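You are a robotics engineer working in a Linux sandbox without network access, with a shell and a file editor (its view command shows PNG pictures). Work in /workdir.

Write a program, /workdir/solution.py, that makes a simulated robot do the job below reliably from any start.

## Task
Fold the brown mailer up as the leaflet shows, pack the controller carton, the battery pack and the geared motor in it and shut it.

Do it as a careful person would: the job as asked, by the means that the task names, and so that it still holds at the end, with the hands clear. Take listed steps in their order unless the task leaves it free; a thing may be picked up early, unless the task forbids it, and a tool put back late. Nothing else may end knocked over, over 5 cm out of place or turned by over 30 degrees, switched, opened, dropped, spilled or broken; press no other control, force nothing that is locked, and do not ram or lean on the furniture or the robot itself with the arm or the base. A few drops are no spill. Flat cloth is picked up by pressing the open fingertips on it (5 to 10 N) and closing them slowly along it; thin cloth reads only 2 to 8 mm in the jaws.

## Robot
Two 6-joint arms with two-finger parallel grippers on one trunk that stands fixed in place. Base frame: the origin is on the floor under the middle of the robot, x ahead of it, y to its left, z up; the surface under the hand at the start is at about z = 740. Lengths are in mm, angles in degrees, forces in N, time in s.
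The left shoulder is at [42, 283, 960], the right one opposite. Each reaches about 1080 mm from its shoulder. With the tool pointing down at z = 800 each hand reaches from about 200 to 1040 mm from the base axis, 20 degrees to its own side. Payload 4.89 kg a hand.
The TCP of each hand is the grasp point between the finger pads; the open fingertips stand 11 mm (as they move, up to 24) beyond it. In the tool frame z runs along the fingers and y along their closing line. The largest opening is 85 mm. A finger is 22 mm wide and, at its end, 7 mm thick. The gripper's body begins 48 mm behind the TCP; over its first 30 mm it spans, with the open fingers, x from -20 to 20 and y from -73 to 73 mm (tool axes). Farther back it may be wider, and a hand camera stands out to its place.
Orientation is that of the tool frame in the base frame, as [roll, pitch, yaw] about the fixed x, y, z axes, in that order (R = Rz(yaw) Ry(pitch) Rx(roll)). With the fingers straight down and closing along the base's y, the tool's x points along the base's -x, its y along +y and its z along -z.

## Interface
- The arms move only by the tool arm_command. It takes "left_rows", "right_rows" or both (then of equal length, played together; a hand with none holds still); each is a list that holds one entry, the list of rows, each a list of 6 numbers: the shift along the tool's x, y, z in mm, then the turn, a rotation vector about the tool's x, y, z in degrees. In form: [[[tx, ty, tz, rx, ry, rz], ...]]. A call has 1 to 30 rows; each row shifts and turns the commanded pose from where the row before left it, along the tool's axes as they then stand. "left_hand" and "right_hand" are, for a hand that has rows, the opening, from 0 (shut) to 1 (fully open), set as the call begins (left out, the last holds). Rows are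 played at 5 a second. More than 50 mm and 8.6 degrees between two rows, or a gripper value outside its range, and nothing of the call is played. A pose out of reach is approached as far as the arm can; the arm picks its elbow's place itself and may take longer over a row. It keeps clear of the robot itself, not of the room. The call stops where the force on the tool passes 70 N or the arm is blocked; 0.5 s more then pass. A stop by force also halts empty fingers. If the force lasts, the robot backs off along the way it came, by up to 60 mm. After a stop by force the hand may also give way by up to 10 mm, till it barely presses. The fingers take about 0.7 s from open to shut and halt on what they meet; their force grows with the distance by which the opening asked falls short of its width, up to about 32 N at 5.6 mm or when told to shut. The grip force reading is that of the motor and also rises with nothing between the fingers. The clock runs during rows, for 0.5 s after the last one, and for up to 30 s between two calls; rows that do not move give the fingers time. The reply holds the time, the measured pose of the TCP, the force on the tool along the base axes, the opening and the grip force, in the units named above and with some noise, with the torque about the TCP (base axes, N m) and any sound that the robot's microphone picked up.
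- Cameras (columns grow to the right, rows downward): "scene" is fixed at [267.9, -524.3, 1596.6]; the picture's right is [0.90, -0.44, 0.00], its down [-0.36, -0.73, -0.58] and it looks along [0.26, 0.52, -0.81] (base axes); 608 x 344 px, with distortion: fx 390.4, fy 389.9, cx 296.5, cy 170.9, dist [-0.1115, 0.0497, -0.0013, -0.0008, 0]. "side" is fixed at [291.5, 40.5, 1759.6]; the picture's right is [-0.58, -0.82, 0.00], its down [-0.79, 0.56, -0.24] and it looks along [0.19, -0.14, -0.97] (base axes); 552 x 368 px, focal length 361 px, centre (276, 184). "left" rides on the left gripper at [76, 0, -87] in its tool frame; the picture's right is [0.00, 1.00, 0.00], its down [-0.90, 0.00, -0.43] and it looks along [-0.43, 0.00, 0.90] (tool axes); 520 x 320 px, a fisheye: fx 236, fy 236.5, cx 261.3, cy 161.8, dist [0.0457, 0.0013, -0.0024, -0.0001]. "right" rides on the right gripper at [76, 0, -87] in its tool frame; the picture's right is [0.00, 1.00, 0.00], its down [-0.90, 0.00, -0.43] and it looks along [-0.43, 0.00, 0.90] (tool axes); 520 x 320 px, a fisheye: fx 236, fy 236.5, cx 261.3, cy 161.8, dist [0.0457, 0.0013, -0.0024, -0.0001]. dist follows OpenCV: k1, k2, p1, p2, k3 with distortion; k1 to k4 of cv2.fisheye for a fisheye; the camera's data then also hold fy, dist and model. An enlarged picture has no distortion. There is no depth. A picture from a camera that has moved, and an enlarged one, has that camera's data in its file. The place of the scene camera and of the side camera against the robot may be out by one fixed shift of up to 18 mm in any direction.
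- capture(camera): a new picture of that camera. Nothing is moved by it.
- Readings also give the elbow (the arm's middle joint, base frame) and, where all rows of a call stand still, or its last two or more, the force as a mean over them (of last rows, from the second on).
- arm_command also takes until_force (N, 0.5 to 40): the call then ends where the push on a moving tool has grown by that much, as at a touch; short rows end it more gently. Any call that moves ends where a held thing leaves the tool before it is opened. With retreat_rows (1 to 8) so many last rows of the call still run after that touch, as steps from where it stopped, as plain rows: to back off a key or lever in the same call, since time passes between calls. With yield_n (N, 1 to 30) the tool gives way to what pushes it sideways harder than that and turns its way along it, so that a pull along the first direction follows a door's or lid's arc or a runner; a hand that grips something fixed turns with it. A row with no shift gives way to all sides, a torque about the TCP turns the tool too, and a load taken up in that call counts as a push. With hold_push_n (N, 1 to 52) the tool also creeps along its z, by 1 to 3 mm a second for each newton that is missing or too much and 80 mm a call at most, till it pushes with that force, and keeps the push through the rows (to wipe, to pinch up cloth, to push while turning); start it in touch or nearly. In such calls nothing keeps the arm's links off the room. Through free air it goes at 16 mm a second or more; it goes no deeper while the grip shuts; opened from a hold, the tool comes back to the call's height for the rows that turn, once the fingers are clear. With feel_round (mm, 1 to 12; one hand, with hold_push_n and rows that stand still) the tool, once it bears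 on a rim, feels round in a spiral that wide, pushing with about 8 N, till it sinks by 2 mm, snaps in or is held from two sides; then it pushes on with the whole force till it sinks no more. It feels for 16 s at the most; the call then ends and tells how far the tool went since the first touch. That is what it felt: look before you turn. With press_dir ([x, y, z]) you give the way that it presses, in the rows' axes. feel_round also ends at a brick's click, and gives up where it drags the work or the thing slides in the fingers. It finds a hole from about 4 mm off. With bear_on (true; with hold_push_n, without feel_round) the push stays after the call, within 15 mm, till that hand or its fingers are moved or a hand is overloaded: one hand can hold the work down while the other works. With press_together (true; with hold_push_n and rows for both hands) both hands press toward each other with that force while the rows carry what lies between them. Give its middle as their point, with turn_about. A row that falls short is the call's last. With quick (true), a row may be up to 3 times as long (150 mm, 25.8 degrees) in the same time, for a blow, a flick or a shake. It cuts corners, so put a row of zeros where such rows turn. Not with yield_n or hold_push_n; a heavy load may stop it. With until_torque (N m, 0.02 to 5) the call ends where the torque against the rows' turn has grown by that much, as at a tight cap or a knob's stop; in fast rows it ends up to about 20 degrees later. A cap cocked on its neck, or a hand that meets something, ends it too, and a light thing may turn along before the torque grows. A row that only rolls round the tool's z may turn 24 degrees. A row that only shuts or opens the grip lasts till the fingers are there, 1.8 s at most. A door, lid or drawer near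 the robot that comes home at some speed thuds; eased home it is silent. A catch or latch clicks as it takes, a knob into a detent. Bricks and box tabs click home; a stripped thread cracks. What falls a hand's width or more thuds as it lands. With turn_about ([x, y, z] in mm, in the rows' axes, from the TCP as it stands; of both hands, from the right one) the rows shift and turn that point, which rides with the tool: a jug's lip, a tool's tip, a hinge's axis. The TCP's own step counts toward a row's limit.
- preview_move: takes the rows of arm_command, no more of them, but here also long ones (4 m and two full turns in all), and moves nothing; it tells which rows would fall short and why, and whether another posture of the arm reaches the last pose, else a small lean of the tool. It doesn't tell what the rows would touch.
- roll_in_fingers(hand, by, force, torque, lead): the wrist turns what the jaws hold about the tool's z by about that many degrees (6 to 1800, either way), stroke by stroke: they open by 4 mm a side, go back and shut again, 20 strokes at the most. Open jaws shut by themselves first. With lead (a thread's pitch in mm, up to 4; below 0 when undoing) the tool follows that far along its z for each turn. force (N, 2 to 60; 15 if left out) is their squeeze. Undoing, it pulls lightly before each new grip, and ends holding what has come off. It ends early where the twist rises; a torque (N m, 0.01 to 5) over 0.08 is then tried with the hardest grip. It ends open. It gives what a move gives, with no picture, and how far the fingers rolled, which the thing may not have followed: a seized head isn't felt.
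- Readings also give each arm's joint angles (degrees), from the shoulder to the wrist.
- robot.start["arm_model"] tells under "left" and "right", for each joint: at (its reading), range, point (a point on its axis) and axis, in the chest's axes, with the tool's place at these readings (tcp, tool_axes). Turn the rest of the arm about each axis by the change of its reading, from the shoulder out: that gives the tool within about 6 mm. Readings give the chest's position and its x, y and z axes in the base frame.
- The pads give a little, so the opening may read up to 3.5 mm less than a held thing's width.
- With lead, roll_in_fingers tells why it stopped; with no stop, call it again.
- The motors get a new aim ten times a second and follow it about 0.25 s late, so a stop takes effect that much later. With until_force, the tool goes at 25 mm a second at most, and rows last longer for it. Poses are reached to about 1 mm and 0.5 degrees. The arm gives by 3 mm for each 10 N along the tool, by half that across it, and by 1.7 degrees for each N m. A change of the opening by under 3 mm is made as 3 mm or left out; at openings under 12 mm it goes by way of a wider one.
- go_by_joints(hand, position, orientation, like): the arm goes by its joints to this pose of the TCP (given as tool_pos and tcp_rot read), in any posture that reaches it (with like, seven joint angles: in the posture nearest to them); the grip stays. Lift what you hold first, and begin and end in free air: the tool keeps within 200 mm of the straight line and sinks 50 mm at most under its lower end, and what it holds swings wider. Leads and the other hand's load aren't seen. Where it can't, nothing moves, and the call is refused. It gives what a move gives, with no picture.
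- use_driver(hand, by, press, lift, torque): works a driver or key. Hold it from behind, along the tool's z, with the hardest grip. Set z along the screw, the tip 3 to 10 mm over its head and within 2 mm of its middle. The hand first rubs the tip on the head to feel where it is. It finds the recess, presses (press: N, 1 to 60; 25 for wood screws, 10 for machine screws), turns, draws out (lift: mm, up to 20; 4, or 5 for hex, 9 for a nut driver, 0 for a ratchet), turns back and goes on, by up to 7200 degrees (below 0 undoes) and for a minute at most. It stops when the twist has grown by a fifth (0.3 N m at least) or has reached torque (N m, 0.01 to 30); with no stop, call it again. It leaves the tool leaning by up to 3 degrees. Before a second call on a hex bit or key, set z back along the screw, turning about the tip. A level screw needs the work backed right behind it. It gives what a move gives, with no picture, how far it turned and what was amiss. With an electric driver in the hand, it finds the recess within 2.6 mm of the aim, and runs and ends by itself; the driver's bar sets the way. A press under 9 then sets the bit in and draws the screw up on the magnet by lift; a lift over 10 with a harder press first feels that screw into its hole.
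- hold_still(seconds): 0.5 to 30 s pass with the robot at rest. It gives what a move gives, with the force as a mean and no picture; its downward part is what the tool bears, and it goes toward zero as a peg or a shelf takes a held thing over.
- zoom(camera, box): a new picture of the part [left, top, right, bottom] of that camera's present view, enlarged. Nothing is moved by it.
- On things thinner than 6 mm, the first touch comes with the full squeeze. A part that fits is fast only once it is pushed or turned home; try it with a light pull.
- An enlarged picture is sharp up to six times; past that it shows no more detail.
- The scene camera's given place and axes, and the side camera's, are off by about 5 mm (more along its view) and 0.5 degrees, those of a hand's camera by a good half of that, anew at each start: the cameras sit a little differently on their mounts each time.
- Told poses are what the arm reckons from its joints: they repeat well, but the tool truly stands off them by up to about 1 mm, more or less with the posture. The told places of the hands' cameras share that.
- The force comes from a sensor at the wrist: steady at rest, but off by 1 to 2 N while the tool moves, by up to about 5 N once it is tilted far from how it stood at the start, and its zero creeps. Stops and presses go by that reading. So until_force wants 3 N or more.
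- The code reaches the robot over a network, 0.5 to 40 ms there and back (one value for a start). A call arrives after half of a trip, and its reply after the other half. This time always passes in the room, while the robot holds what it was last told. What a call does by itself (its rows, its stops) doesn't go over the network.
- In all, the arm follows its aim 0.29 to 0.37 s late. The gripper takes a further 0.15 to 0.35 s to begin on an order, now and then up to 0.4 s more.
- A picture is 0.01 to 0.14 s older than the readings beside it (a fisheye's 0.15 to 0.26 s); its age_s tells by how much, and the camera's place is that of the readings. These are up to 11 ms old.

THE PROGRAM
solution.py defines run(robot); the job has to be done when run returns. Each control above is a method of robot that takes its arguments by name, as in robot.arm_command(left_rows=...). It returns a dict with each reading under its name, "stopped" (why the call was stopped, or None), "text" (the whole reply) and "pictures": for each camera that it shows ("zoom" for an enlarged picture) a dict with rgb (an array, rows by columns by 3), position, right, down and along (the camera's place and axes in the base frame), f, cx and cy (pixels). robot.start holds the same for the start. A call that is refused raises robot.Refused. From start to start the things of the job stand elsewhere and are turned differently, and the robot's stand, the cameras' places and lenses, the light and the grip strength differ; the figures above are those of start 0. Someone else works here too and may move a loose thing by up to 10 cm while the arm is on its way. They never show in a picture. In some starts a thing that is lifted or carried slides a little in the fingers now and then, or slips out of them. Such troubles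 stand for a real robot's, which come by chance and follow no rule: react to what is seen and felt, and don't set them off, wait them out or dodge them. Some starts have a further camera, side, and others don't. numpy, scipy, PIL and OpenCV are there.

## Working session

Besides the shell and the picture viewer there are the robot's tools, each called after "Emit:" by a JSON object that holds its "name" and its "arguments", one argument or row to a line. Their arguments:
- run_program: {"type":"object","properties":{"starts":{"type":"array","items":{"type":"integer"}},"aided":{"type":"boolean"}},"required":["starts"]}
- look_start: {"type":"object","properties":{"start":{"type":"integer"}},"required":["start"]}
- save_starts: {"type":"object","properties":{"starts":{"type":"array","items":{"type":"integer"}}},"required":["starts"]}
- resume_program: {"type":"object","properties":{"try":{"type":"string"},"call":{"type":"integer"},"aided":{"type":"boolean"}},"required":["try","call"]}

Start 0 reads:
time: 0.0
left_tool_pos: [513.3, 226.1, 1027.7]
left_tcp_rot: [-180.0, 0.0, -180.0]
left_force: [0.0, 0.0, 0.0]
left_ft_torque: [0.0, 0.0, 0.0]
left_gripper_width: 85.1
left_grip_force: 0.0
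left_joint angles: [7.4, 0.0, 0.0, 107.1, 107.1, 90.0, 7.4]
left_elbow: [59.0, 413.0, 1385.0]
right_tool_pos: [660.3, -329.3, 1061.8]
right_tcp_rot: [180.0, 0.0, 180.0]
right_force: [0.0, 0.0, 0.0]
right_ft_torque: [0.0, 0.0, 0.0]
right_gripper_width: 85.1
right_grip_force: 0.0
right_joint angles: [-4.2, 14.4, 0.0, 85.5, 100.0, 90.0, -4.2]
right_elbow: [165.9, -420.9, 1372.0]
chest position: [-0.1, -0.1, 960.2]
chest axes: [[1.0, 0.0004, 0.0], [-0.0004, 1.0, 0.0], [0.0, 0.0, 1.0]]
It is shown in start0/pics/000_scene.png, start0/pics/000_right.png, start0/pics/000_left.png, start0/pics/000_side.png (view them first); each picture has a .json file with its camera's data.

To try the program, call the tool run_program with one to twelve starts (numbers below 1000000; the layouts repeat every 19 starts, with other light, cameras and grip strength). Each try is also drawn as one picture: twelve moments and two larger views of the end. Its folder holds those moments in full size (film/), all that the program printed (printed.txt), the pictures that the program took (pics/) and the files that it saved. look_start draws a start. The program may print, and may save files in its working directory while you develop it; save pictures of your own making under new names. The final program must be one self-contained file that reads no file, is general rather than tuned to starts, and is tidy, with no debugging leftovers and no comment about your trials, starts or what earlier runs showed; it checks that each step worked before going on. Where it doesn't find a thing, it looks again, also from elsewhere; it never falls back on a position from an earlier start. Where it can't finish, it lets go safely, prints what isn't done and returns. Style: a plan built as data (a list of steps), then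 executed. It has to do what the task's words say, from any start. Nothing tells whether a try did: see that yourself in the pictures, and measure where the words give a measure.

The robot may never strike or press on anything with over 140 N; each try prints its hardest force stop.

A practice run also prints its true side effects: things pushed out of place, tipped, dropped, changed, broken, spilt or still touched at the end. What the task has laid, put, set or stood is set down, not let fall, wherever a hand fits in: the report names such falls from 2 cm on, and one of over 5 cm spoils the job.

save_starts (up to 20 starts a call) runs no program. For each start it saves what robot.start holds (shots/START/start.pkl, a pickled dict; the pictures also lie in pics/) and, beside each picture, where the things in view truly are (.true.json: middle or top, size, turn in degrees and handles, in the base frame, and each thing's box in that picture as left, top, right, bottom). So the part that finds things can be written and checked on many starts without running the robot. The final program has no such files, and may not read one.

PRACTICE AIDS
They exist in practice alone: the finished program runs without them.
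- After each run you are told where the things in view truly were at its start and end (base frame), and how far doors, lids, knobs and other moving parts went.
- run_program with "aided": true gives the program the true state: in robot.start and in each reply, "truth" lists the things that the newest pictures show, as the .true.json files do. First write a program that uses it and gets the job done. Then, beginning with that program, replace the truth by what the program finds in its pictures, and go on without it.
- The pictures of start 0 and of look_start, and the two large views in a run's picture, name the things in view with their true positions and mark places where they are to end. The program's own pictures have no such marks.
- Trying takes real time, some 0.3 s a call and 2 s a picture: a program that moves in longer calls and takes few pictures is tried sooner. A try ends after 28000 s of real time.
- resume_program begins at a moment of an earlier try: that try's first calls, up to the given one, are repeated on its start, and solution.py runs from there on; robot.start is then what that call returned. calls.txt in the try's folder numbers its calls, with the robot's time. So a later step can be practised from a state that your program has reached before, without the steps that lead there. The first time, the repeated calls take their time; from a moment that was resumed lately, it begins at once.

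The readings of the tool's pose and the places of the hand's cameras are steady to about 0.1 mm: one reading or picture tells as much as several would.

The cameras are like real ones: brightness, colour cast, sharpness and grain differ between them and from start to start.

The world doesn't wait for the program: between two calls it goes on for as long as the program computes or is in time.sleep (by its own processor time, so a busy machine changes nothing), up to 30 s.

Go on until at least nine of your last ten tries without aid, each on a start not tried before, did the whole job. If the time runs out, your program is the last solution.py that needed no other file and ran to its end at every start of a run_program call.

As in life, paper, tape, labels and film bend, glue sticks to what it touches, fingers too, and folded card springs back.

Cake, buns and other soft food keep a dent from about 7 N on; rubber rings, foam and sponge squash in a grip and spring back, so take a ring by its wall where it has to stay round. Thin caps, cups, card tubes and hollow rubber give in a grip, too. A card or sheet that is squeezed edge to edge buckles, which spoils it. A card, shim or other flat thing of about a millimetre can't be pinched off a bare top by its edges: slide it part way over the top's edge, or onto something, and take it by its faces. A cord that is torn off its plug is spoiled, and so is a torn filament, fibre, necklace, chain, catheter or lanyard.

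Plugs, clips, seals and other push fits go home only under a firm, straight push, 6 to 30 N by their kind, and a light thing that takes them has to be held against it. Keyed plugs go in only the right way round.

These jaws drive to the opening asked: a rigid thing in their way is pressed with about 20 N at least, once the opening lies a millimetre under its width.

```bash
cd /workdir; ls -laR . | head -60; cat start0/pics/*.json; nproc; free -g; python3 -V; pip list 2>/dev/null
```

```text
.:
total 16
drwxr-xr-x  4 agent agent 4096 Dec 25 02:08 .
drwxr-xr-x 22 root  root  4096 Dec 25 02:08 ..
drwxr-xr-x  2 agent agent 4096 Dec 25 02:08 pics
drwxr-xr-x  3 agent agent 4096 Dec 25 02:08 start0

./pics:
total 8
drwxr-xr-x 2 agent agent 4096 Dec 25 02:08 .
drwxr-xr-x 4 agent agent 4096 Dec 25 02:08 ..

./start0:
total 12
drwxr-xr-x 3 agent agent 4096 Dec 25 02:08 .
drwxr-xr-x 4 agent agent 4096 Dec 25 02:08 ..
drwxr-xr-x 2 agent agent 4096 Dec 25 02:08 pics

./start0/pics:
total 1064
drwxr-xr-x 2 agent agent   4096 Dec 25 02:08 .
drwxr-xr-x 3 agent agent   4096 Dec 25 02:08 ..
-rw-r--r-- 1 agent agent    272 Jan  1  1970 000_left.json
-rw-r--r-- 1 agent agent 230946 Jan  1  1970 000_left.png
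-rw-r--r-- 1 agent agent    272 Jan  1  1970 000_right.json
-rw-r--r-- 1 agent agent 216914 Jan  1  1970 000_right.png
-rw-r--r-- 1 agent agent    276 Jan  1  1970 000_scene.json
-rw-r--r-- 1 agent agent 277970 Jan  1  1970 000_scene.png
-rw-r--r-- 1 agent agent    193 Jan  1  1970 000_side.json
-rw-r--r-- 1 agent agent 332626 Jan  1  1970 000_side.png
{"position": [436.9, 225.4, 1114.5], "right": [-0.0008, 1.0, -0.0008], "down": [0.9024, 0.0011, 0.4309], "along": [0.4309, -0.0004, -0.9024], "f": 236.0, "cx": 261.3, "cy": 161.8, "fy": 236.5, "dist": [0.0457, 0.0013, -0.0024, -0.0001], "model": "fisheye", "age_s": 0.198}{"position": [584.4, -328.0, 1146.5], "right": [-0.0004, 1.0, -0.0013], "down": [0.9023, 0.0009, 0.4311], "along": [0.4311, -0.001, -0.9023], "f": 236.0, "cx": 261.3, "cy": 161.8, "fy": 236.5, "dist": [0.0457, 0.0013, -0.0024, -0.0001], "model": "fisheye", "age_s": 0.169}{"position": [267.9, -524.3, 1596.6], "right": [0.8958, -0.4444, 0.0], "down": [-0.3607, -0.7272, -0.584], "along": [0.2595, 0.5231, -0.8118], "f": 390.4, "cx": 296.5, "cy": 170.9, "fy": 389.9, "dist": [-0.1115, 0.0497, -0.0013, -0.0008, 0], "model": "radial", "age_s": 0.105}{"position": [291.5, 40.5, 1759.6], "right": [-0.578, -0.816, 0.0], "down": [-0.7926, 0.5614, -0.2378], "along": [0.194, -0.1374, -0.9713], "f": 360.8, "cx": 276.0, "cy": 184.0, "age_s": 0.049}2
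               total        used        free      shared  buff/cache   available
Mem:               3           0           3           0           0           3
Swap:              0           0           0
Python 3.13.15
```

View /workdir/start0/pics/000_scene.png

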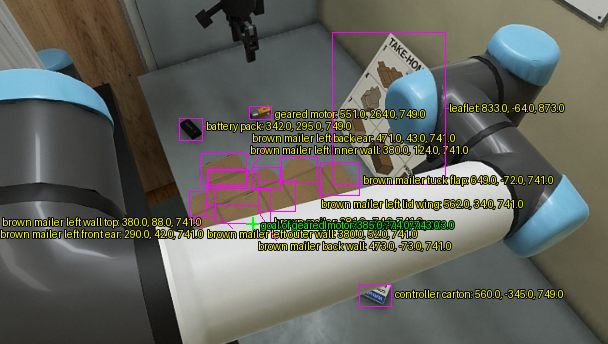

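View /workdir/start0/pics/000_side.png

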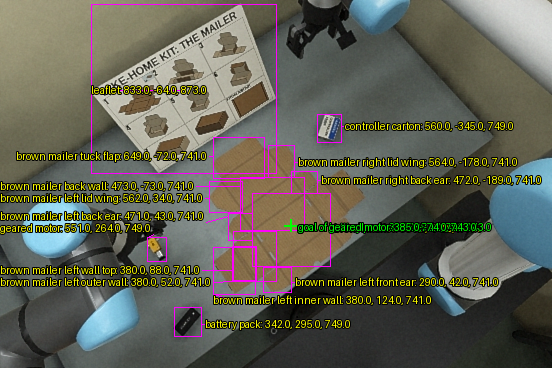

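View /workdir/start0/pics/000_left.png

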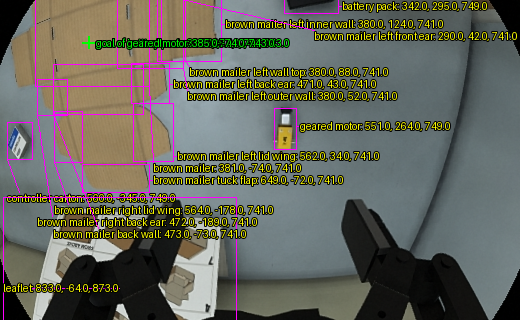

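View /workdir/start0/pics/000_right.png

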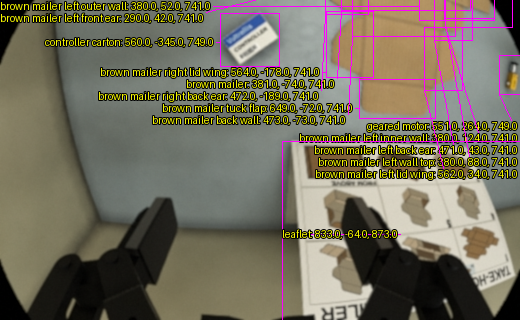

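Emit:
{"name": "save_starts", "arguments": {
  "starts": [0,1,2,3,4,5,6,7,8,9,10,11,12,13,14,15,16,17,18]
}}

```text
shots/0: start.pkl, pics/000_scene.true.json, pics/000_right.true.json, pics/000_left.true.json, pics/000_side.true.json
shots/1: start.pkl, pics/000_scene.true.json, pics/000_right.true.json, pics/000_left.true.json, pics/000_side.true.json
shots/2: start.pkl, pics/000_scene.true.json, pics/000_right.true.json, pics/000_left.true.json, pics/000_side.true.json
shots/3: start.pkl, pics/000_scene.true.json, pics/000_right.true.json, pics/000_left.true.json, pics/000_side.true.json
shots/4: start.pkl, pics/000_scene.true.json, pics/000_right.true.json, pics/000_left.true.json, pics/000_side.true.json
shots/5: start.pkl, pics/000_scene.true.json, pics/000_right.true.json, pics/000_left.true.json, pics/000_side.true.json
shots/6: start.pkl, pics/000_scene.true.json, pics/000_right.true.json, pics/000_left.true.json, pics/000_side.true.json
shots/7: start.pkl, pics/000_scene.true.json, pics/000_right.true.json, pics/000_left.true.json, pics/000_side.true.json
shots/8: start.pkl, pics/000_scene.true.json, pics/000_right.true.json, pics/000_left.true.json, pics/000_side.true.json
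shots/9: start.pkl, pics/000_scene.true.json, pics/000_right.true.json, pics/000_left.true.json, pics/000_side.true.json
shots/10: start.pkl, pics/000_scene.true.json, pics/000_right.true.json, pics/000_left.true.json, pics/000_side.true.json
shots/11: start.pkl, pics/000_scene.true.json, pics/000_right.true.json, pics/000_left.true.json, pics/000_side.true.json
shots/12: start.pkl, pics/000_scene.true.json, pics/000_right.true.json, pics/000_left.true.json, pics/000_side.true.json
shots/13: start.pkl, pics/000_scene.true.json, pics/000_right.true.json, pics/000_left.true.json, pics/000_side.true.json
shots/14: start.pkl, pics/000_scene.true.json, pics/000_right.true.json, pics/000_left.true.json, pics/000_side.true.json
shots/15: start.pkl, pics/000_scene.true.json, pics/000_right.true.json, pics/000_left.true.json, pics/000_side.true.json
shots/16: start.pkl, pics/000_scene.true.json, pics/000_right.true.json, pics/000_left.true.json, pics/000_side.true.json
shots/17: start.pkl, pics/000_scene.true.json, pics/000_right.true.json, pics/000_left.true.json, pics/000_side.true.json
shots/18: start.pkl, pics/000_scene.true.json, pics/000_right.true.json, pics/000_left.true.json, pics/000_side.true.json
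```

```bash
cd /workdir; cat shots/0/pics/000_side.true.json; echo; python3 -c "
import pickle
s=pickle.load(open('shots/0/start.pkl','rb'))
for k,v in s.items():
    if k=='pictures':
        for c,p in v.items(): print(c,{a:(b if a!='rgb' else b.shape) for a,b in p.items()})
    else: print(k,repr(v))
"; python3 -c "
import numpy, scipy, cv2, PIL; print(numpy.__version__, scipy.__version__, cv2.__version__, PIL.__version__)
import importlib
for m in ['mujoco','matplotlib','torch','sklearn','skimage']:
    print(m, importlib.util.find_spec(m))"
```

```text
{"time_s": 0.0, "things": [{"name": "brown mailer", "centre": [381.0, -74.0, 741.0], "size": [186.0, 118.0, 3.0], "yaw": -90.0, "tilt": 0, "foot_top_z": [740.0, 743.0], "box": [252, 193, 330, 266]}, {"name": "controller carton", "centre": [560.0, -345.0, 749.0], "size": [74.0, 50.0, 18.0], "yaw": 126.0, "tilt": 0, "foot_top_z": [740.0, 758.0], "box": [317, 114, 341, 142]}, {"name": "brown mailer inside", "top": [385.0, -74.0, 743.0], "size": [142.0, 91.0], "yaw": -90.0}, {"name": "battery pack", "centre": [342.0, 295.0, 749.0], "size": [68.0, 33.0, 18.0], "yaw": -75.0, "tilt": 0, "foot_top_z": [740.0, 758.0], "box": [174, 307, 201, 336]}, {"name": "geared motor", "centre": [551.0, 264.0, 749.0], "size": [66.0, 36.0, 19.0], "yaw": 178.0, "tilt": 0, "foot_top_z": [740.0, 759.0], "box": [147, 237, 166, 261]}, {"name": "brown mailer left inner wall", "centre": [380.0, 124.0, 741.0], "handles": [[380.0, 148.0, 741.0]], "moves": "turns", "axis": [1.0, 0.01, 0.0], "pivot": [380.0, 92.0, 741.0], "now": 0.0, "shut_open": [90.0, 0.0], "box": [213, 247, 255, 294]}, {"name": "brown mailer left back ear", "centre": [471.0, 43.0, 741.0], "handles": [[466.0, 64.0, 741.0]], "moves": "turns", "axis": [1.0, 0.01, 0.0], "pivot": [473.0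, 17.0, 741.0], "now": 0.0, "shut_open": [90.0, 0.0], "box": [228, 213, 252, 240]}, {"name": "brown mailer left wall top", "centre": [380.0, 88.0, 741.0], "moves": "turns", "axis": [1.0, 0.01, 0.0], "pivot": [380.0, 85.0, 741.0], "now": 0.0, "shut_open": [90.0, 0.0], "box": [232, 246, 256, 280]}, {"name": "brown mailer left lid wing", "centre": [562.0, 34.0, 741.0], "handles": [[574.0, 58.0, 741.0]], "moves": "turns", "axis": [1.0, 0.01, 0.0], "pivot": [560.0, 10.0, 741.0], "now": 0.0, "shut_open": [90.0, 0.0], "box": [209, 181, 242, 212]}, {"name": "brown mailer left outer wall", "centre": [380.0, 52.0, 741.0], "moves": "turns", "axis": [1.0, 0.01, 0.0], "pivot": [381.0, 20.0, 741.0], "now": -0.0, "shut_open": [90.0, 0.0], "box": [233, 231, 276, 281]}, {"name": "brown mailer right lid wing", "centre": [564.0, -178.0, 741.0], "handles": [[576.0, -202.0, 741.0]], "moves": "turns", "axis": [-1.0, -0.01, 0.0], "pivot": [562.0, -154.0, 741.0], "now": 0.0, "shut_open": [90.0, 0.0], "box": [268, 145, 294, 177]}, {"name": "leaflet", "centre": [833.0, -64.0, 873.0], "size": [420.0, 193.0, 265.0], "yaw": -90.0, "tilt": 0, "foot_top_z": [740.0, 1005.0], "box": [91, 4, 276, 173]}, {"name": "brown mailer right back ear", "centre": [472.0, -189.0, 741.0], "handles": [[468.0, -210.0, 741.0]], "moves": "turns", "axis": [-1.0, -0.01, 0.0], "pivot": [474.0, -163.0, 741.0], "now": 0.0, "shut_open": [90.0, 0.0], "box": [291, 171, 317, 193]}, {"name": "brown mailer left front ear", "centre": [290.0, 42.0, 741.0], "handles": [[294.0, 63.0, 741.0]], "moves": "turns", "axis": [1.0, 0.01, 0.0], "pivot": [288.0, 16.0, 741.0], "now": -0.0, "shut_open": [90.0, 0.0], "box": [263, 267, 291, 292]}, {"name": "brown mailer tuck flap", "centre": [649.0, -72.0, 741.0], "handles": [[670.0, -71.0, 741.0]],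 "moves": "turns", "axis": [0.01, -1.0, 0.0], "pivot": [620.0, -72.0, 741.0], "now": -0.0, "shut_open": [90.0, 0.0], "box": [213, 137, 264, 178]}, {"name": "brown mailer back wall", "centre": [473.0, -73.0, 741.0], "moves": "turns", "axis": [0.01, -1.0, 0.0], "pivot": [440.0, -73.0, 741.0], "now": -0.0, "shut_open": [90.0, 0.0], "box": [240, 177, 304, 230]}]}
stopped None
text 'time: 0.0\nleft_tool_pos: [513.3, 226.1, 1027.7]\nleft_tcp_rot: [-180.0, 0.0, -180.0]\nleft_force: [0.0, 0.0, 0.0]\nleft_ft_torque: [0.0, 0.0, 0.0]\nleft_gripper_width: 85.1\nleft_grip_force: 0.0\nleft_joint angles: [7.4, 0.0, 0.0, 107.1, 107.1, 90.0, 7.4]\nleft_elbow: [59.0, 413.0, 1385.0]\nright_tool_pos: [660.3, -329.3, 1061.8]\nright_tcp_rot: [180.0, 0.0, 180.0]\nright_force: [0.0, 0.0, 0.0]\nright_ft_torque: [0.0, 0.0, 0.0]\nright_gripper_width: 85.1\nright_grip_force: 0.0\nright_joint angles: [-4.2, 14.4, 0.0, 85.5, 100.0, 90.0, -4.2]\nright_elbow: [165.9, -420.9, 1372.0]\nchest position: [-0.1, -0.1, 960.2]\nchest axes: [[1.0, 0.0004, 0.0], [-0.0004, 1.0, 0.0], [0.0, 0.0, 1.0]]'
time 0.0
left_tool_pos [513.3, 226.1, 1027.7]
left_tcp_rot [-180.0, 0.0, -180.0]
left_force [0.0, 0.0, 0.0]
left_ft_torque [0.0, 0.0, 0.0]
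left_gripper_width 85.1
left_grip_force 0.0
left_joint angles [7.4, 0.0, 0.0, 107.1, 107.1, 90.0, 7.4]
left_elbow [59.0, 413.0, 1385.0]
right_tool_pos [660.3, -329.3, 1061.8]
right_tcp_rot [180.0, 0.0, 180.0]
right_force [0.0, 0.0, 0.0]
right_ft_torque [0.0, 0.0, 0.0]
right_gripper_width 85.1
right_grip_force 0.0
right_joint angles [-4.2, 14.4, 0.0, 85.5, 100.0, 90.0, -4.2]
right_elbow [165.9, -420.9, 1372.0]
chest position [-0.1, -0.1, 960.2]
chest axes [[1.0, 0.0004, 0.0], [-0.0004, 1.0, 0.0], [0.0, 0.0, 1.0]]
scene {'position': array([ 267.9, -524.3, 1596.6]), 'right': array([ 0.8958, -0.4444,  0.    ]), 'down': array([-0.3607, -0.7272, -0.584 ]), 'along': array([ 0.2595,  0.5231, -0.8118]), 'f': 390.4, 'cx': 296.5, 'cy': 170.9, 'fy': 389.9, 'dist': array([-0.1115,  0.0497, -0.0013, -0.0008,  0.    ]), 'model': 'radial', 'age_s': 0.105, 'rgb': (344, 608, 3)}
right {'position': array([ 584.4, -328. , 1146.5]), 'right': array([-4.0e-04,  1.0e+00, -1.3e-03]), 'down': array([9.023e-01, 9.000e-04, 4.311e-01]), 'along': array([ 0.4311, -0.001 , -0.9023]), 'f': 236.0, 'cx': 261.3, 'cy': 161.8, 'fy': 236.5, 'dist': array([ 0.0457,  0.0013, -0.0024, -0.0001]), 'model': 'fisheye', 'age_s': 0.169, 'rgb': (320, 520, 3)}
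left {'position': array([ 436.9,  225.4, 1114.5]), 'right': array([-8.e-04,  1.e+00, -8.e-04]), 'down': array([0.9024, 0.0011, 0.4309]), 'along': array([ 4.309e-01, -4.000e-04, -9.024e-01]), 'f': 236.0, 'cx': 261.3, 'cy': 161.8, 'fy': 236.5, 'dist': array([ 0.0457,  0.0013, -0.0024, -0.0001]), 'model': 'fisheye', 'age_s': 0.198, 'rgb': (320, 520, 3)}
side {'position': array([ 291.5,   40.5, 1759.6]), 'right': array([-0.578, -0.816,  0.   ]), 'down': array([-0.7926,  0.5614, -0.2378]), 'along': array([ 0.194 , -0.1374, -0.9713]), 'f': 360.8, 'cx': 276.0, 'cy': 184.0, 'age_s': 0.049, 'rgb': (368, 552, 3)}
arm_model {'left': {'at': [7.41, -0.02, 0.0, 107.14, 107.15, 90.02, 7.43], 'range': [[-170.0, 170.0], [-95.0, 112.0], [0.0, 0.0], [2.0, 164.0], [-66.0, 273.0], [-170.0, 170.0], [-175.0, 175.0]], 'point': [[60.0, 420.0, 0.0], [42.2, 283.2, 0.0], [42.2, 283.2, 0.0], [59.0, 413.1, 425.0], [430.5, 364.8, 309.6], [414.1, 238.8, 309.6], [513.3, 226.0, 209.6]], 'axis': [[0.0, 0.0, -1.0], [0.1289, 0.9917, 0.0], [0.0, 0.0, 0.0], [0.1289, 0.9917, 0.0], [-0.1289, -0.9917, 0.0], [0.9917, -0.1289, 0.0003], [-0.0004, -0.0003, 1.0]], 'slides': [False, False, False, False, False, False, False], 'tcp': [513.3, 226.0, 67.5], 'tool_axes': [[-1.0, -0.0004, -0.0004], [-0.0004, 1.0, 0.0003], [0.0004, 0.0003, -1.0]]}, 'right': {'at': [-4.2, 14.42, 0.0, 85.52, 99.97, 89.99, -4.21], 'range': [[-170.0, 170.0], [-95.0, 112.0], [0.0, 0.0], [2.0, 164.0], [-66.0, 273.0], [-170.0, 170.0], [-175.0, 175.0]], 'point': [[60.0, -420.0, 0.0], [70.1, -282.4, 0.0], [70.1, -282.4, 0.0], [166.1, -420.8, 411.6], [551.2, -449.0, 343.9], [560.5, -322.4, 343.9], [660.2, -329.7, 243.9]], 'axis': [[0.0, 0.0, 1.0], [0.0732, 0.9973, 0.0], [0.0, 0.0, 0.0], [0.0732, 0.9973, 0.0], [-0.0732, -0.9973, 0.0], [-0.9973, 0.0732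, -0.0004], [0.0004, 0.0001, -1.0]], 'slides': [False, False, False, False, False, False, False], 'tcp': [660.3, -329.6, 101.9], 'tool_axes': [[-1.0, -0.0002, -0.0004], [-0.0002, 1.0, 0.0001], [0.0004, 0.0001, -1.0]]}}
2.3.5 1.16.1 4.12.0 12.3.0
matplotlib None
torch None
sklearn None
skimage None
```

```bash
cd /workdir; python3 -c "
import json,glob
for s in range(19):
    T={}
    for f in glob.glob(f'shots/{s}/pics/*.true.json'):
        for t in json.load(open(f))['things']: T[t['name']]=t
    print(s, len(T))
    for n in ['brown mailer','brown mailer inside','controller carton','battery pack','geared motor','leaflet']:
        t=T.get(n)
        if t: print('   ',n,t.get('centre',t.get('top')),t['size'],t['yaw'])
    print('    other:',[n for n in T if 'brown mailer' not in n and n not in ('controller carton','battery pack','geared motor','leaflet')])
"
python3 -c "
import pickle
for s in range(19):
    d=pickle.load(open(f'/workdir/shots/{s}/start.pkl','rb'))
    print(s,d['left_tool_pos'],d['right_tool_pos'],d['chest position'],d['chest axes'][0],d['arm_model']['left']['point'][0],list(d['pictures']), d['pictures']['left']['f'], d['pictures']['left']['rgb'].shape)
"
```

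```text
0 16
    brown mailer [381.0, -74.0, 741.0] [186.0, 118.0, 3.0] -90.0
    brown mailer inside [385.0, -74.0, 743.0] [142.0, 91.0] -90.0
    controller carton [560.0, -345.0, 749.0] [74.0, 50.0, 18.0] 126.0
    battery pack [342.0, 295.0, 749.0] [68.0, 33.0, 18.0] -75.0
    geared motor [551.0, 264.0, 749.0] [66.0, 36.0, 19.0] 178.0
    leaflet [833.0, -64.0, 873.0] [420.0, 193.0, 265.0] -90.0
    other: []
1 16
    brown mailer [333.0, 34.0, 741.0] [186.0, 118.0, 3.0] -70.0
    brown mailer inside [337.0, 35.0, 743.0] [142.0, 91.0] -70.0
    controller carton [425.0, -404.0, 749.0] [74.0, 50.0, 18.0] 143.0
    battery pack [593.0, 305.0, 749.0] [68.0, 33.0, 18.0] -45.0
    geared motor [298.0, 370.0, 749.0] [66.0, 36.0, 19.0] -154.0
    leaflet [780.0, 31.0, 873.0] [420.0, 193.0, 265.0] -92.0
    other: []
2 16
    brown mailer [572.0, -88.0, 741.0] [186.0, 118.0, 3.0] -75.0
    brown mailer inside [576.0, -87.0, 743.0] [142.0, 91.0] -75.0
    controller carton [687.0, -424.0, 749.0] [74.0, 50.0, 18.0] -174.0
    battery pack [575.0, 381.0, 749.0] [68.0, 33.0, 18.0] 36.0
    geared motor [817.0, 127.0, 749.0] [66.0, 36.0, 19.0] 99.0
    other: []
3 16
    brown mailer [387.0, 27.0, 741.0] [186.0, 118.0, 3.0] -78.0
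    brown mailer inside [391.0, 28.0, 743.0] [142.0, 91.0] -78.0
    controller carton [409.0, -316.0, 749.0] [74.0, 50.0, 18.0] -175.0
    battery pack [375.0, 324.0, 749.0] [68.0, 33.0, 18.0] 152.0
    geared motor [430.0, 424.0, 749.0] [66.0, 36.0, 19.0] -87.0
    leaflet [849.0, -28.0, 873.0] [420.0, 193.0, 265.0] -89.0
    other: []
4 16
    brown mailer [507.0, -258.0, 741.0] [186.0, 118.0, 3.0] -47.0
    brown mailer inside [510.0, -255.0, 743.0] [142.0, 91.0] -47.0
    controller carton [551.0, -496.0, 749.0] [74.0, 50.0, 18.0] 153.0
    battery pack [558.0, 174.0, 749.0] [68.0, 33.0, 18.0] 162.0
    geared motor [470.0, 61.0, 749.0] [66.0, 36.0, 19.0] 29.0
    other: []
5 16
    brown mailer [405.0, 19.0, 741.0] [186.0, 118.0, 3.0] -122.0
    brown mailer inside [408.0, 16.0, 743.0] [142.0, 91.0] -122.0
    controller carton [357.0, -307.0, 749.0] [74.0, 50.0, 18.0] 88.0
    battery pack [468.0, 294.0, 749.0] [68.0, 33.0, 18.0] -126.0
    geared motor [611.0, 153.0, 749.0] [66.0, 36.0, 19.0] -133.0
    other: []
6 16
    brown mailer [403.0, -55.0, 741.0] [186.0, 118.0, 3.0] -74.0
    brown mailer inside [407.0, -54.0, 743.0] [142.0, 91.0] -74.0
    controller carton [661.0, -280.0, 749.0] [74.0, 50.0, 18.0] 69.0
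    battery pack [556.0, 349.0, 749.0] [68.0, 33.0, 18.0] -87.0
    geared motor [498.0, 256.0, 749.0] [66.0, 36.0, 19.0] -46.0
    leaflet [842.0, -5.0, 873.0] [420.0, 193.0, 265.0] -90.0
    other: []
7 16
    brown mailer [402.0, -89.0, 741.0] [186.0, 118.0, 3.0] -103.0
    brown mailer inside [406.0, -90.0, 743.0] [142.0, 91.0] -103.0
    controller carton [449.0, -416.0, 749.0] [74.0, 50.0, 18.0] 145.0
    battery pack [577.0, 175.0, 749.0] [68.0, 33.0, 18.0] 39.0
    geared motor [388.0, 215.0, 749.0] [66.0, 36.0, 19.0] 41.0
    leaflet [835.0, -126.0, 873.0] [420.0, 193.0, 265.0] -86.0
    other: []
8 16
    brown mailer [682.0, 34.0, 741.0] [186.0, 118.0, 3.0] -74.0
    brown mailer inside [686.0, 35.0, 743.0] [142.0, 91.0] -74.0
    controller carton [602.0, -367.0, 749.0] [74.0, 50.0, 18.0] 120.0
    battery pack [763.0, 278.0, 749.0] [68.0, 33.0, 18.0] 5.0
    geared motor [669.0, 390.0, 749.0] [66.0, 36.0, 19.0] -176.0
    other: []
9 16
    brown mailer [445.0, -110.0, 741.0] [186.0, 118.0, 3.0] -115.0
    brown mailer inside [448.0, -112.0, 743.0] [142.0, 91.0] -115.0
    controller carton [371.0, -379.0, 749.0] [74.0, 50.0, 18.0] 160.0
    battery pack [547.0, 248.0, 749.0] [68.0, 33.0, 18.0] -10.0
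    geared motor [329.0, 126.0, 749.0] [66.0, 36.0, 19.0] 154.0
    other: []
10 16
    brown mailer [399.0, 136.0, 741.0] [186.0, 118.0, 3.0] -105.0
    brown mailer inside [403.0, 135.0, 743.0] [142.0, 91.0] -105.0
    controller carton [377.0, -255.0, 749.0] [74.0, 50.0, 18.0] 48.0
    battery pack [646.0, 402.0, 749.0] [68.0, 33.0, 18.0] 61.0
    geared motor [354.0, 442.0, 749.0] [66.0, 36.0, 19.0] 58.0
    leaflet [833.0, 66.0, 873.0] [420.0, 193.0, 265.0] -87.0
    other: []
11 16
    brown mailer [424.0, 11.0, 741.0] [186.0, 118.0, 3.0] -113.0
    brown mailer inside [427.0, 9.0, 743.0] [142.0, 91.0] -113.0
    controller carton [644.0, -244.0, 749.0] [74.0, 50.0, 18.0] -69.0
    battery pack [317.0, 243.0, 749.0] [68.0, 33.0, 18.0] 3.0
    geared motor [670.0, 229.0, 749.0] [66.0, 36.0, 19.0] -97.0
    leaflet [835.0, -30.0, 873.0] [420.0, 193.0, 265.0] -90.0
    other: []
12 16
    brown mailer [373.0, -113.0, 741.0] [186.0, 118.0, 3.0] -114.0
    brown mailer inside [376.0, -115.0, 743.0] [142.0, 91.0] -114.0
    controller carton [409.0, -372.0, 749.0] [74.0, 50.0, 18.0] 76.0
    battery pack [298.0, 218.0, 749.0] [68.0, 33.0, 18.0] -87.0
    geared motor [463.0, 233.0, 749.0] [66.0, 36.0, 19.0] 22.0
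    leaflet [787.0, -83.0, 873.0] [420.0, 193.0, 265.0] -88.0
    other: []
13 16
    brown mailer [378.0, -56.0, 741.0] [186.0, 118.0, 3.0] -69.0
    brown mailer inside [381.0, -55.0, 743.0] [142.0, 91.0] -69.0
    controller carton [379.0, -414.0, 749.0] [74.0, 50.0, 18.0] 74.0
    battery pack [477.0, 333.0, 749.0] [68.0, 33.0, 18.0] -98.0
    geared motor [493.0, 209.0, 749.0] [66.0, 36.0, 19.0] -83.0
    leaflet [834.0, -61.0, 873.0] [420.0, 193.0, 265.0] -95.0
    other: []
14 16
    brown mailer [481.0, 49.0, 741.0] [186.0, 118.0, 3.0] -126.0
    brown mailer inside [484.0, 47.0, 743.0] [142.0, 91.0] -126.0
    controller carton [640.0, -241.0, 749.0] [74.0, 50.0, 18.0] -90.0
    battery pack [524.0, 345.0, 749.0] [68.0, 33.0, 18.0] 177.0
    geared motor [618.0, 357.0, 749.0] [66.0, 36.0, 19.0] 171.0
    leaflet [899.0, -30.0, 873.0] [420.0, 193.0, 265.0] -90.0
    other: []
15 16
    brown mailer [401.0, -99.0, 741.0] [186.0, 118.0, 3.0] -88.0
    brown mailer inside [405.0, -98.0, 743.0] [142.0, 91.0] -88.0
    controller carton [532.0, -337.0, 749.0] [74.0, 50.0, 18.0] 23.0
    battery pack [644.0, 274.0, 749.0] [68.0, 33.0, 18.0] 14.0
    geared motor [453.0, 297.0, 749.0] [66.0, 36.0, 19.0] 12.0
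    leaflet [833.0, -112.0, 873.0] [420.0, 193.0, 265.0] -94.0
    other: []
16 16
    brown mailer [326.0, 4.0, 741.0] [186.0, 118.0, 3.0] -79.0
    brown mailer inside [330.0, 5.0, 743.0] [142.0, 91.0] -79.0
    controller carton [531.0, -316.0, 749.0] [74.0, 50.0, 18.0] 46.0
    battery pack [575.0, 194.0, 749.0] [68.0, 33.0, 18.0] -70.0
    geared motor [594.0, 318.0, 749.0] [66.0, 36.0, 19.0] 18.0
    leaflet [785.0, -73.0, 873.0] [420.0, 193.0, 265.0] -93.0
    other: []
17 16
    brown mailer [360.0, 31.0, 741.0] [186.0, 118.0, 3.0] -108.0
    brown mailer inside [363.0, 30.0, 743.0] [142.0, 91.0] -108.0
    controller carton [416.0, -311.0, 749.0] [74.0, 50.0, 18.0] 142.0
    battery pack [534.0, 185.0, 749.0] [68.0, 33.0, 18.0] 161.0
    geared motor [345.0, 326.0, 749.0] [66.0, 36.0, 19.0] 52.0
    leaflet [783.0, -32.0, 873.0] [420.0, 193.0, 265.0] -92.0
    other: []
18 16
    brown mailer [385.0, 22.0, 741.0] [186.0, 118.0, 3.0] -96.0
    brown mailer inside [389.0, 21.0, 743.0] [142.0, 91.0] -96.0
    controller carton [288.0, -405.0, 749.0] [74.0, 50.0, 18.0] -59.0
    battery pack [252.0, 204.0, 749.0] [68.0, 33.0, 18.0] 89.0
    geared motor [421.0, 338.0, 749.0] [66.0, 36.0, 19.0] -106.0
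    leaflet [787.0, -77.0, 873.0] [420.0, 193.0, 265.0] -94.0
    other: []
0 [513.3, 226.1, 1027.7] [660.3, -329.3, 1061.8] [-0.1, -0.1, 960.2] [1.0, 0.0004, 0.0] [60.0, 420.0, 0.0] ['scene', 'right', 'left', 'side'] 236.0 (320, 520, 3)
1 [495.8, 332.2, 1066.9] [627.5, -210.6, 996.1] [0.0, -0.0, 959.9] [1.0, 0.0, 0.0] [60.0, 420.0, 0.0] ['scene', 'right', 'left', 'side'] 236.0 (320, 520, 3)
2 [627.4, 235.3, 1048.7] [615.2, -261.4, 1005.7] [0.1, -0.1, 960.0] [1.0, 0.0, 0.0] [60.0, 420.0, 0.0] ['scene', 'right', 'left', 'side'] 236.0 (320, 520, 3)
3 [610.2, 441.4, 1069.7] [555.0, -78.5, 1060.8] [0.1, -0.1, 960.0] [1.0, 0.0, 0.0] [60.0, 420.0, 0.0] ['scene', 'right', 'left', 'side'] 236.0 (320, 520, 3)
4 [559.7, 31.4, 1049.0] [494.5, -510.0, 1039.7] [0.0, 0.0, 960.0] [1.0, 0.0004, 0.0] [60.0, 420.0, 0.0] ['scene', 'right', 'left', 'side'] 236.0 (320, 520, 3)
5 [514.8, 222.4, 1029.3] [630.6, -240.0, 1063.6] [0.1, 0.2, 960.1] [1.0, 0.0, 0.0] [60.0, 420.0, 0.0] ['scene', 'right', 'left', 'side'] 236.0 (320, 520, 3)
6 [605.1, 367.3, 1016.8] [607.4, -154.3, 1026.6] [-0.1, 0.1, 960.1] [1.0, 0.0, 0.0] [60.0, 420.0, 0.0] ['scene', 'right', 'left', 'side'] 236.0 (320, 520, 3)
7 [597.8, 200.5, 1057.3] [686.0, -345.1, 1045.4] [0.1, -0.0, 960.1] [1.0, 0.0, 0.0] [60.0, 420.0, 0.0] ['scene', 'right', 'left', 'side'] 236.0 (320, 520, 3)
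8 [503.5, 246.4, 1067.9] [542.9, -140.1, 1072.2] [-0.0, -0.1, 959.9] [1.0, 0.0, 0.0] [60.0, 420.0, 0.0] ['scene', 'right', 'left', 'side'] 236.0 (320, 520, 3)
9 [621.8, 197.3, 1065.5] [521.5, -351.6, 1024.0] [-0.1, 0.0, 960.0] [1.0, 0.0, 0.0] [60.0, 420.0, 0.0] ['scene', 'right', 'left', 'side'] 236.0 (320, 520, 3)
10 [470.9, 480.5, 986.9] [559.6, -12.7, 982.3] [0.1, 0.0, 960.1] [1.0, 0.0, 0.0] [60.0, 420.0, 0.0] ['scene', 'right', 'left', 'side'] 236.0 (320, 520, 3)
11 [497.9, 322.1, 1072.7] [633.0, -222.4, 1033.6] [0.0, 0.0, 959.8] [1.0, 0.0, 0.0] [60.0, 420.0, 0.0] ['scene', 'right', 'left', 'side'] 236.0 (320, 520, 3)
12 [693.0, 231.1, 1017.5] [637.8, -338.0, 1014.2] [-0.1, -0.2, 959.9] [1.0, 0.0004, 0.0] [60.0, 420.0, 0.0] ['scene', 'right', 'left', 'side'] 236.0 (320, 520, 3)
13 [713.3, 371.8, 977.4] [642.4, -265.1, 1031.6] [-0.1, -0.1, 960.0] [1.0, 0.0, 0.0] [60.0, 420.0, 0.0] ['scene', 'right', 'left', 'side'] 236.0 (320, 520, 3)
14 [616.3, 413.3, 1009.8] [660.1, -122.6, 977.7] [-0.1, -0.0, 960.0] [1.0, 0.0, 0.0] [60.0, 420.0, 0.0] ['scene', 'right', 'left', 'side'] 236.0 (320, 520, 3)
15 [646.6, 264.1, 1076.8] [680.7, -331.7, 1027.8] [0.3, 0.0, 960.1] [1.0, 0.0004, 0.0] [60.0, 420.0, 0.0] ['scene', 'right', 'left', 'side'] 236.0 (320, 520, 3)
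16 [653.6, 354.8, 1027.6] [546.1, -124.6, 1024.1] [0.0, 0.2, 959.9] [1.0, 0.0, 0.0] [60.0, 420.0, 0.0] ['scene', 'right', 'left', 'side'] 236.0 (320, 520, 3)
17 [556.0, 259.1, 1017.6] [638.2, -205.6, 1053.1] [-0.1, 0.2, 959.9] [1.0, 0.0, 0.0] [60.0, 420.0, 0.0] ['scene', 'right', 'left', 'side'] 236.0 (320, 520, 3)
18 [587.1, 289.9, 977.8] [650.3, -153.9, 993.2] [0.1, -0.0, 960.2] [1.0, 0.0004, 0.0] [60.0, 420.0, 0.0] ['scene', 'right', 'left', 'side'] 236.0 (320, 520, 3)
```

```bash
cd /workdir; cat > solution.py <<'EOF'
def run(robot):
    r = robot.zoom(camera="side", box=[85, 0, 285, 180])
    r = robot.zoom(camera="side", box=[95, 40, 195, 130])
    r = robot.zoom(camera="side", box=[170, 10, 280, 110])
    r = robot.zoom(camera="side", box=[120, 90, 230, 180])
    r = robot.zoom(camera="side", box=[190, 125, 380, 305])
    print(r["text"])
    print({k: v for k, v in r["pictures"]["zoom"].items() if k != "rgb"}, r["pictures"]["zoom"]["rgb"].shape)
EOF
```

```text
(no output)
```

Emit:
{"name": "run_program", "arguments": {
  "starts": [0],
  "aided": true
}}

```text
start 0: the program ran to its end; ended at 0 s after 5 calls; force stops 0; side effects: none; picture: runs/002_start0/film.png
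truly, at the start (base frame, mm): brown mailer middle [381.0, -74.0, 741.0], turned -90.0 degrees; controller carton middle [560.0, -345.0, 749.0], turned 126.0 degrees; brown mailer inside top [385.0, -74.0, 743.0], turned -90.0 degrees; battery pack middle [342.0, 295.0, 749.0], turned -75.0 degrees; geared motor middle [551.0, 264.0, 749.0], turned 178.0 degrees; brown mailer left inner wall middle [380.0, 124.0, 741.0], turned to 0.0 degrees (shut 90.0, open 0.0); brown mailer left back ear middle [471.0, 43.0, 741.0], turned to 0.0 degrees (shut 90.0, open 0.0); brown mailer left wall top middle [380.0, 88.0, 741.0], turned to 0.0 degrees (shut 90.0, open 0.0); brown mailer left lid wing middle [562.0, 34.0, 741.0], turned to 0.0 degrees (shut 90.0, open 0.0); brown mailer left outer wall middle [380.0, 52.0, 741.0], turned to -0.0 degrees (shut 90.0, open 0.0); brown mailer right lid wing middle [564.0, -178.0, 741.0], turned to 0.0 degrees (shut 90.0, open 0.0); leaflet middle [833.0, -64.0, 873.0], turned -90.0 degrees; brown mailer right back ear middle [472.0, -189.0, 741.0], turned to 0.0 degrees (shut 90.0, open 0.0); brown mailer left front ear middle [290.0, 42.0, 741.0], turned to -0.0 degrees (shut 90.0, open 0.0); brown mailer tuck flap middle [649.0, -72.0, 741.0], turned to -0.0 degrees (shut 90.0, open 0.0); brown mailer back wall middle [473.0, -73.0, 741.0], turned to -0.0 degrees (shut 90.0, open 0.0)
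truly, at the end (base frame, mm): brown mailer middle [381.0, -74.0, 741.0], turned -90.0 degrees; controller carton middle [560.0, -345.0, 749.0], turned 126.0 degrees; brown mailer inside top [385.0, -74.0, 743.0], turned -90.0 degrees; battery pack middle [342.0, 295.0, 749.0], turned -75.0 degrees; geared motor middle [551.0, 264.0, 749.0], turned 178.0 degrees; brown mailer left inner wall middle [380.0, 124.0, 741.0], turned to 0.0 degrees (shut 90.0, open 0.0); brown mailer left back ear middle [471.0, 43.0, 741.0], turned to 0.0 degrees (shut 90.0, open 0.0); brown mailer left wall top middle [380.0, 88.0, 741.0], turned to 0.0 degrees (shut 90.0, open 0.0); brown mailer left lid wing middle [562.0, 34.0, 741.0], turned to 0.0 degrees (shut 90.0, open 0.0); brown mailer left outer wall middle [380.0, 52.0, 741.0], turned to -0.0 degrees (shut 90.0, open 0.0); brown mailer right lid wing middle [564.0, -178.0, 741.0], turned to 0.0 degrees (shut 90.0, open 0.0); leaflet middle [833.0, -64.0, 873.0], turned -90.0 degrees; brown mailer right back ear middle [472.0, -189.0, 741.0], turned to 0.0 degrees (shut 90.0, open 0.0); brown mailer left front ear middle [290.0, 42.0, 741.0], turned to -0.0 degrees (shut 90.0, open 0.0); brown mailer tuck flap middle [649.0, -72.0, 741.0], turned to -0.0 degrees (shut 90.0, open 0.0); brown mailer back wall middle [473.0, -73.0, 741.0], turned to -0.0 degrees (shut 90.0, open 0.0)
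truly, parts that move: brown mailer left inner wall turns from 90 (shut) to 0 (open) degrees: 0 at the start, 0 to 0 on the way, 0 at the end; brown mailer left back ear turns from 90 (shut) to 0 (open) degrees: 0 at the start, 0 to 0 on the way, 0 at the end; brown mailer left wall top turns from 90 (shut) to 0 (open) degrees: 0 at the start, 0 to 0 on the way, 0 at the end; brown mailer left lid wing turns from 90 (shut) to 0 (open) degrees: 0 at the start, 0 to 0 on the way, 0 at the end; brown mailer left outer wall turns from 90 (shut) to 0 (open) degrees: -0 at the start, -0 to -0 on the way, -0 at the end; brown mailer right lid wing turns from 90 (shut) to 0 (open) degrees: 0 at the start, 0 to 0 on the way, 0 at the end; brown mailer right back ear turns from 90 (shut) to 0 (open) degrees: 0 at the start, 0 to 0 on the way, 0 at the end; brown mailer left front ear turns from 90 (shut) to 0 (open) degrees: -0 at the start, -0 to -0 on the way, -0 at the end
2.04 times; it has an f, cx and cy of its own
{'position': array([ 291.5,   40.5, 1759.6]), 'right': array([-0.578, -0.816,  0.   ]), 'down': array([-0.7926,  0.5614, -0.2378]), 'along': array([ 0.194 , -0.1374, -0.9713]), 'f': 737.7, 'cx': 257.6, 'cy': 120.6, 'age_s': 0.062} (368, 552, 3)
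```

```bash
cd /workdir; ls -R runs/002_start0 | head -50; cat runs/002_start0/calls.txt
```

```text
runs/002_start0:
calls.txt
film
film.png
pics
printed.txt
solution.py

runs/002_start0/film:
00_0s.png
01_0s.png
02_0s.png
03_0s.png
04_0s.png
05_0s.png
06_0s.png
07_0s.png
08_0s.png
09_0s.png
10_0s.png
11_0s.png

runs/002_start0/pics:
000_left.json
000_left.png
000_right.json
000_right.png
000_scene.json
000_scene.png
000_side.json
000_side.png
001_zoom.json
001_zoom.png
002_zoom.json
002_zoom.png
003_zoom.json
003_zoom.png
004_zoom.json
004_zoom.png
005_zoom.json
005_zoom.png
1 0.0 s zoom
2 0.1 s zoom
3 0.1 s zoom
4 0.1 s zoom
5 0.1 s zoom
```

View /workdir/runs/002_start0/film.png

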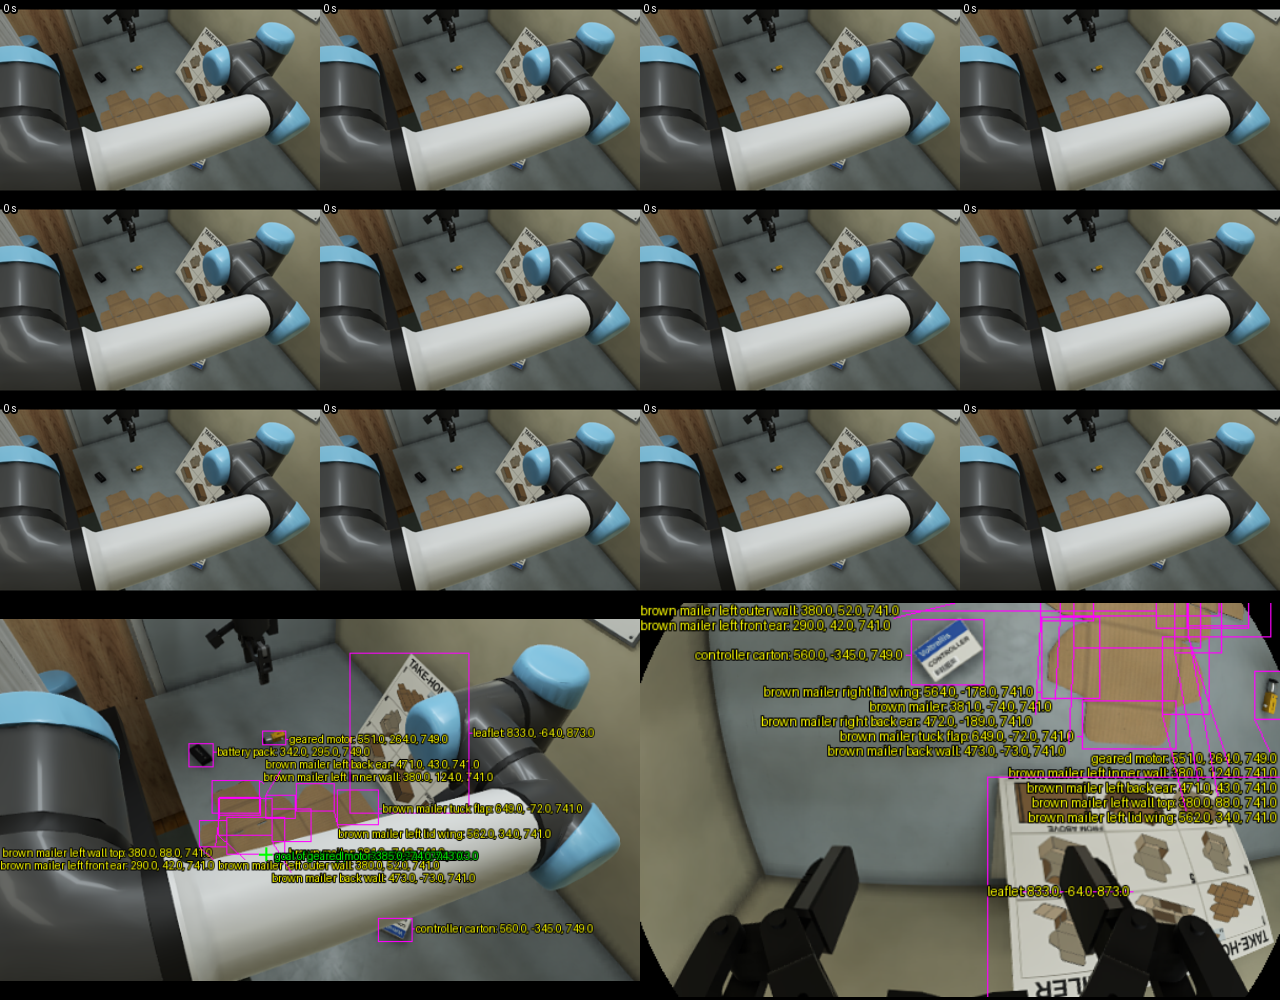

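```bash
cd /workdir; python3 -c "
from PIL import Image
ims=[Image.open(f'runs/002_start0/pics/00{i}_zoom.png') for i in range(1,6)]
W=Image.new('RGB',(552*2,368*2))
for i,im in enumerate(ims[:4]): W.paste(im,((i%2)*552,(i//2)*368))
W=W.resize((552*3,368*3),Image.LANCZOS); W.save('pics/leaf.png')
ims[4].resize((1104,736),Image.LANCZOS).save('pics/blank.png')
"
```

```text
(no output)
```

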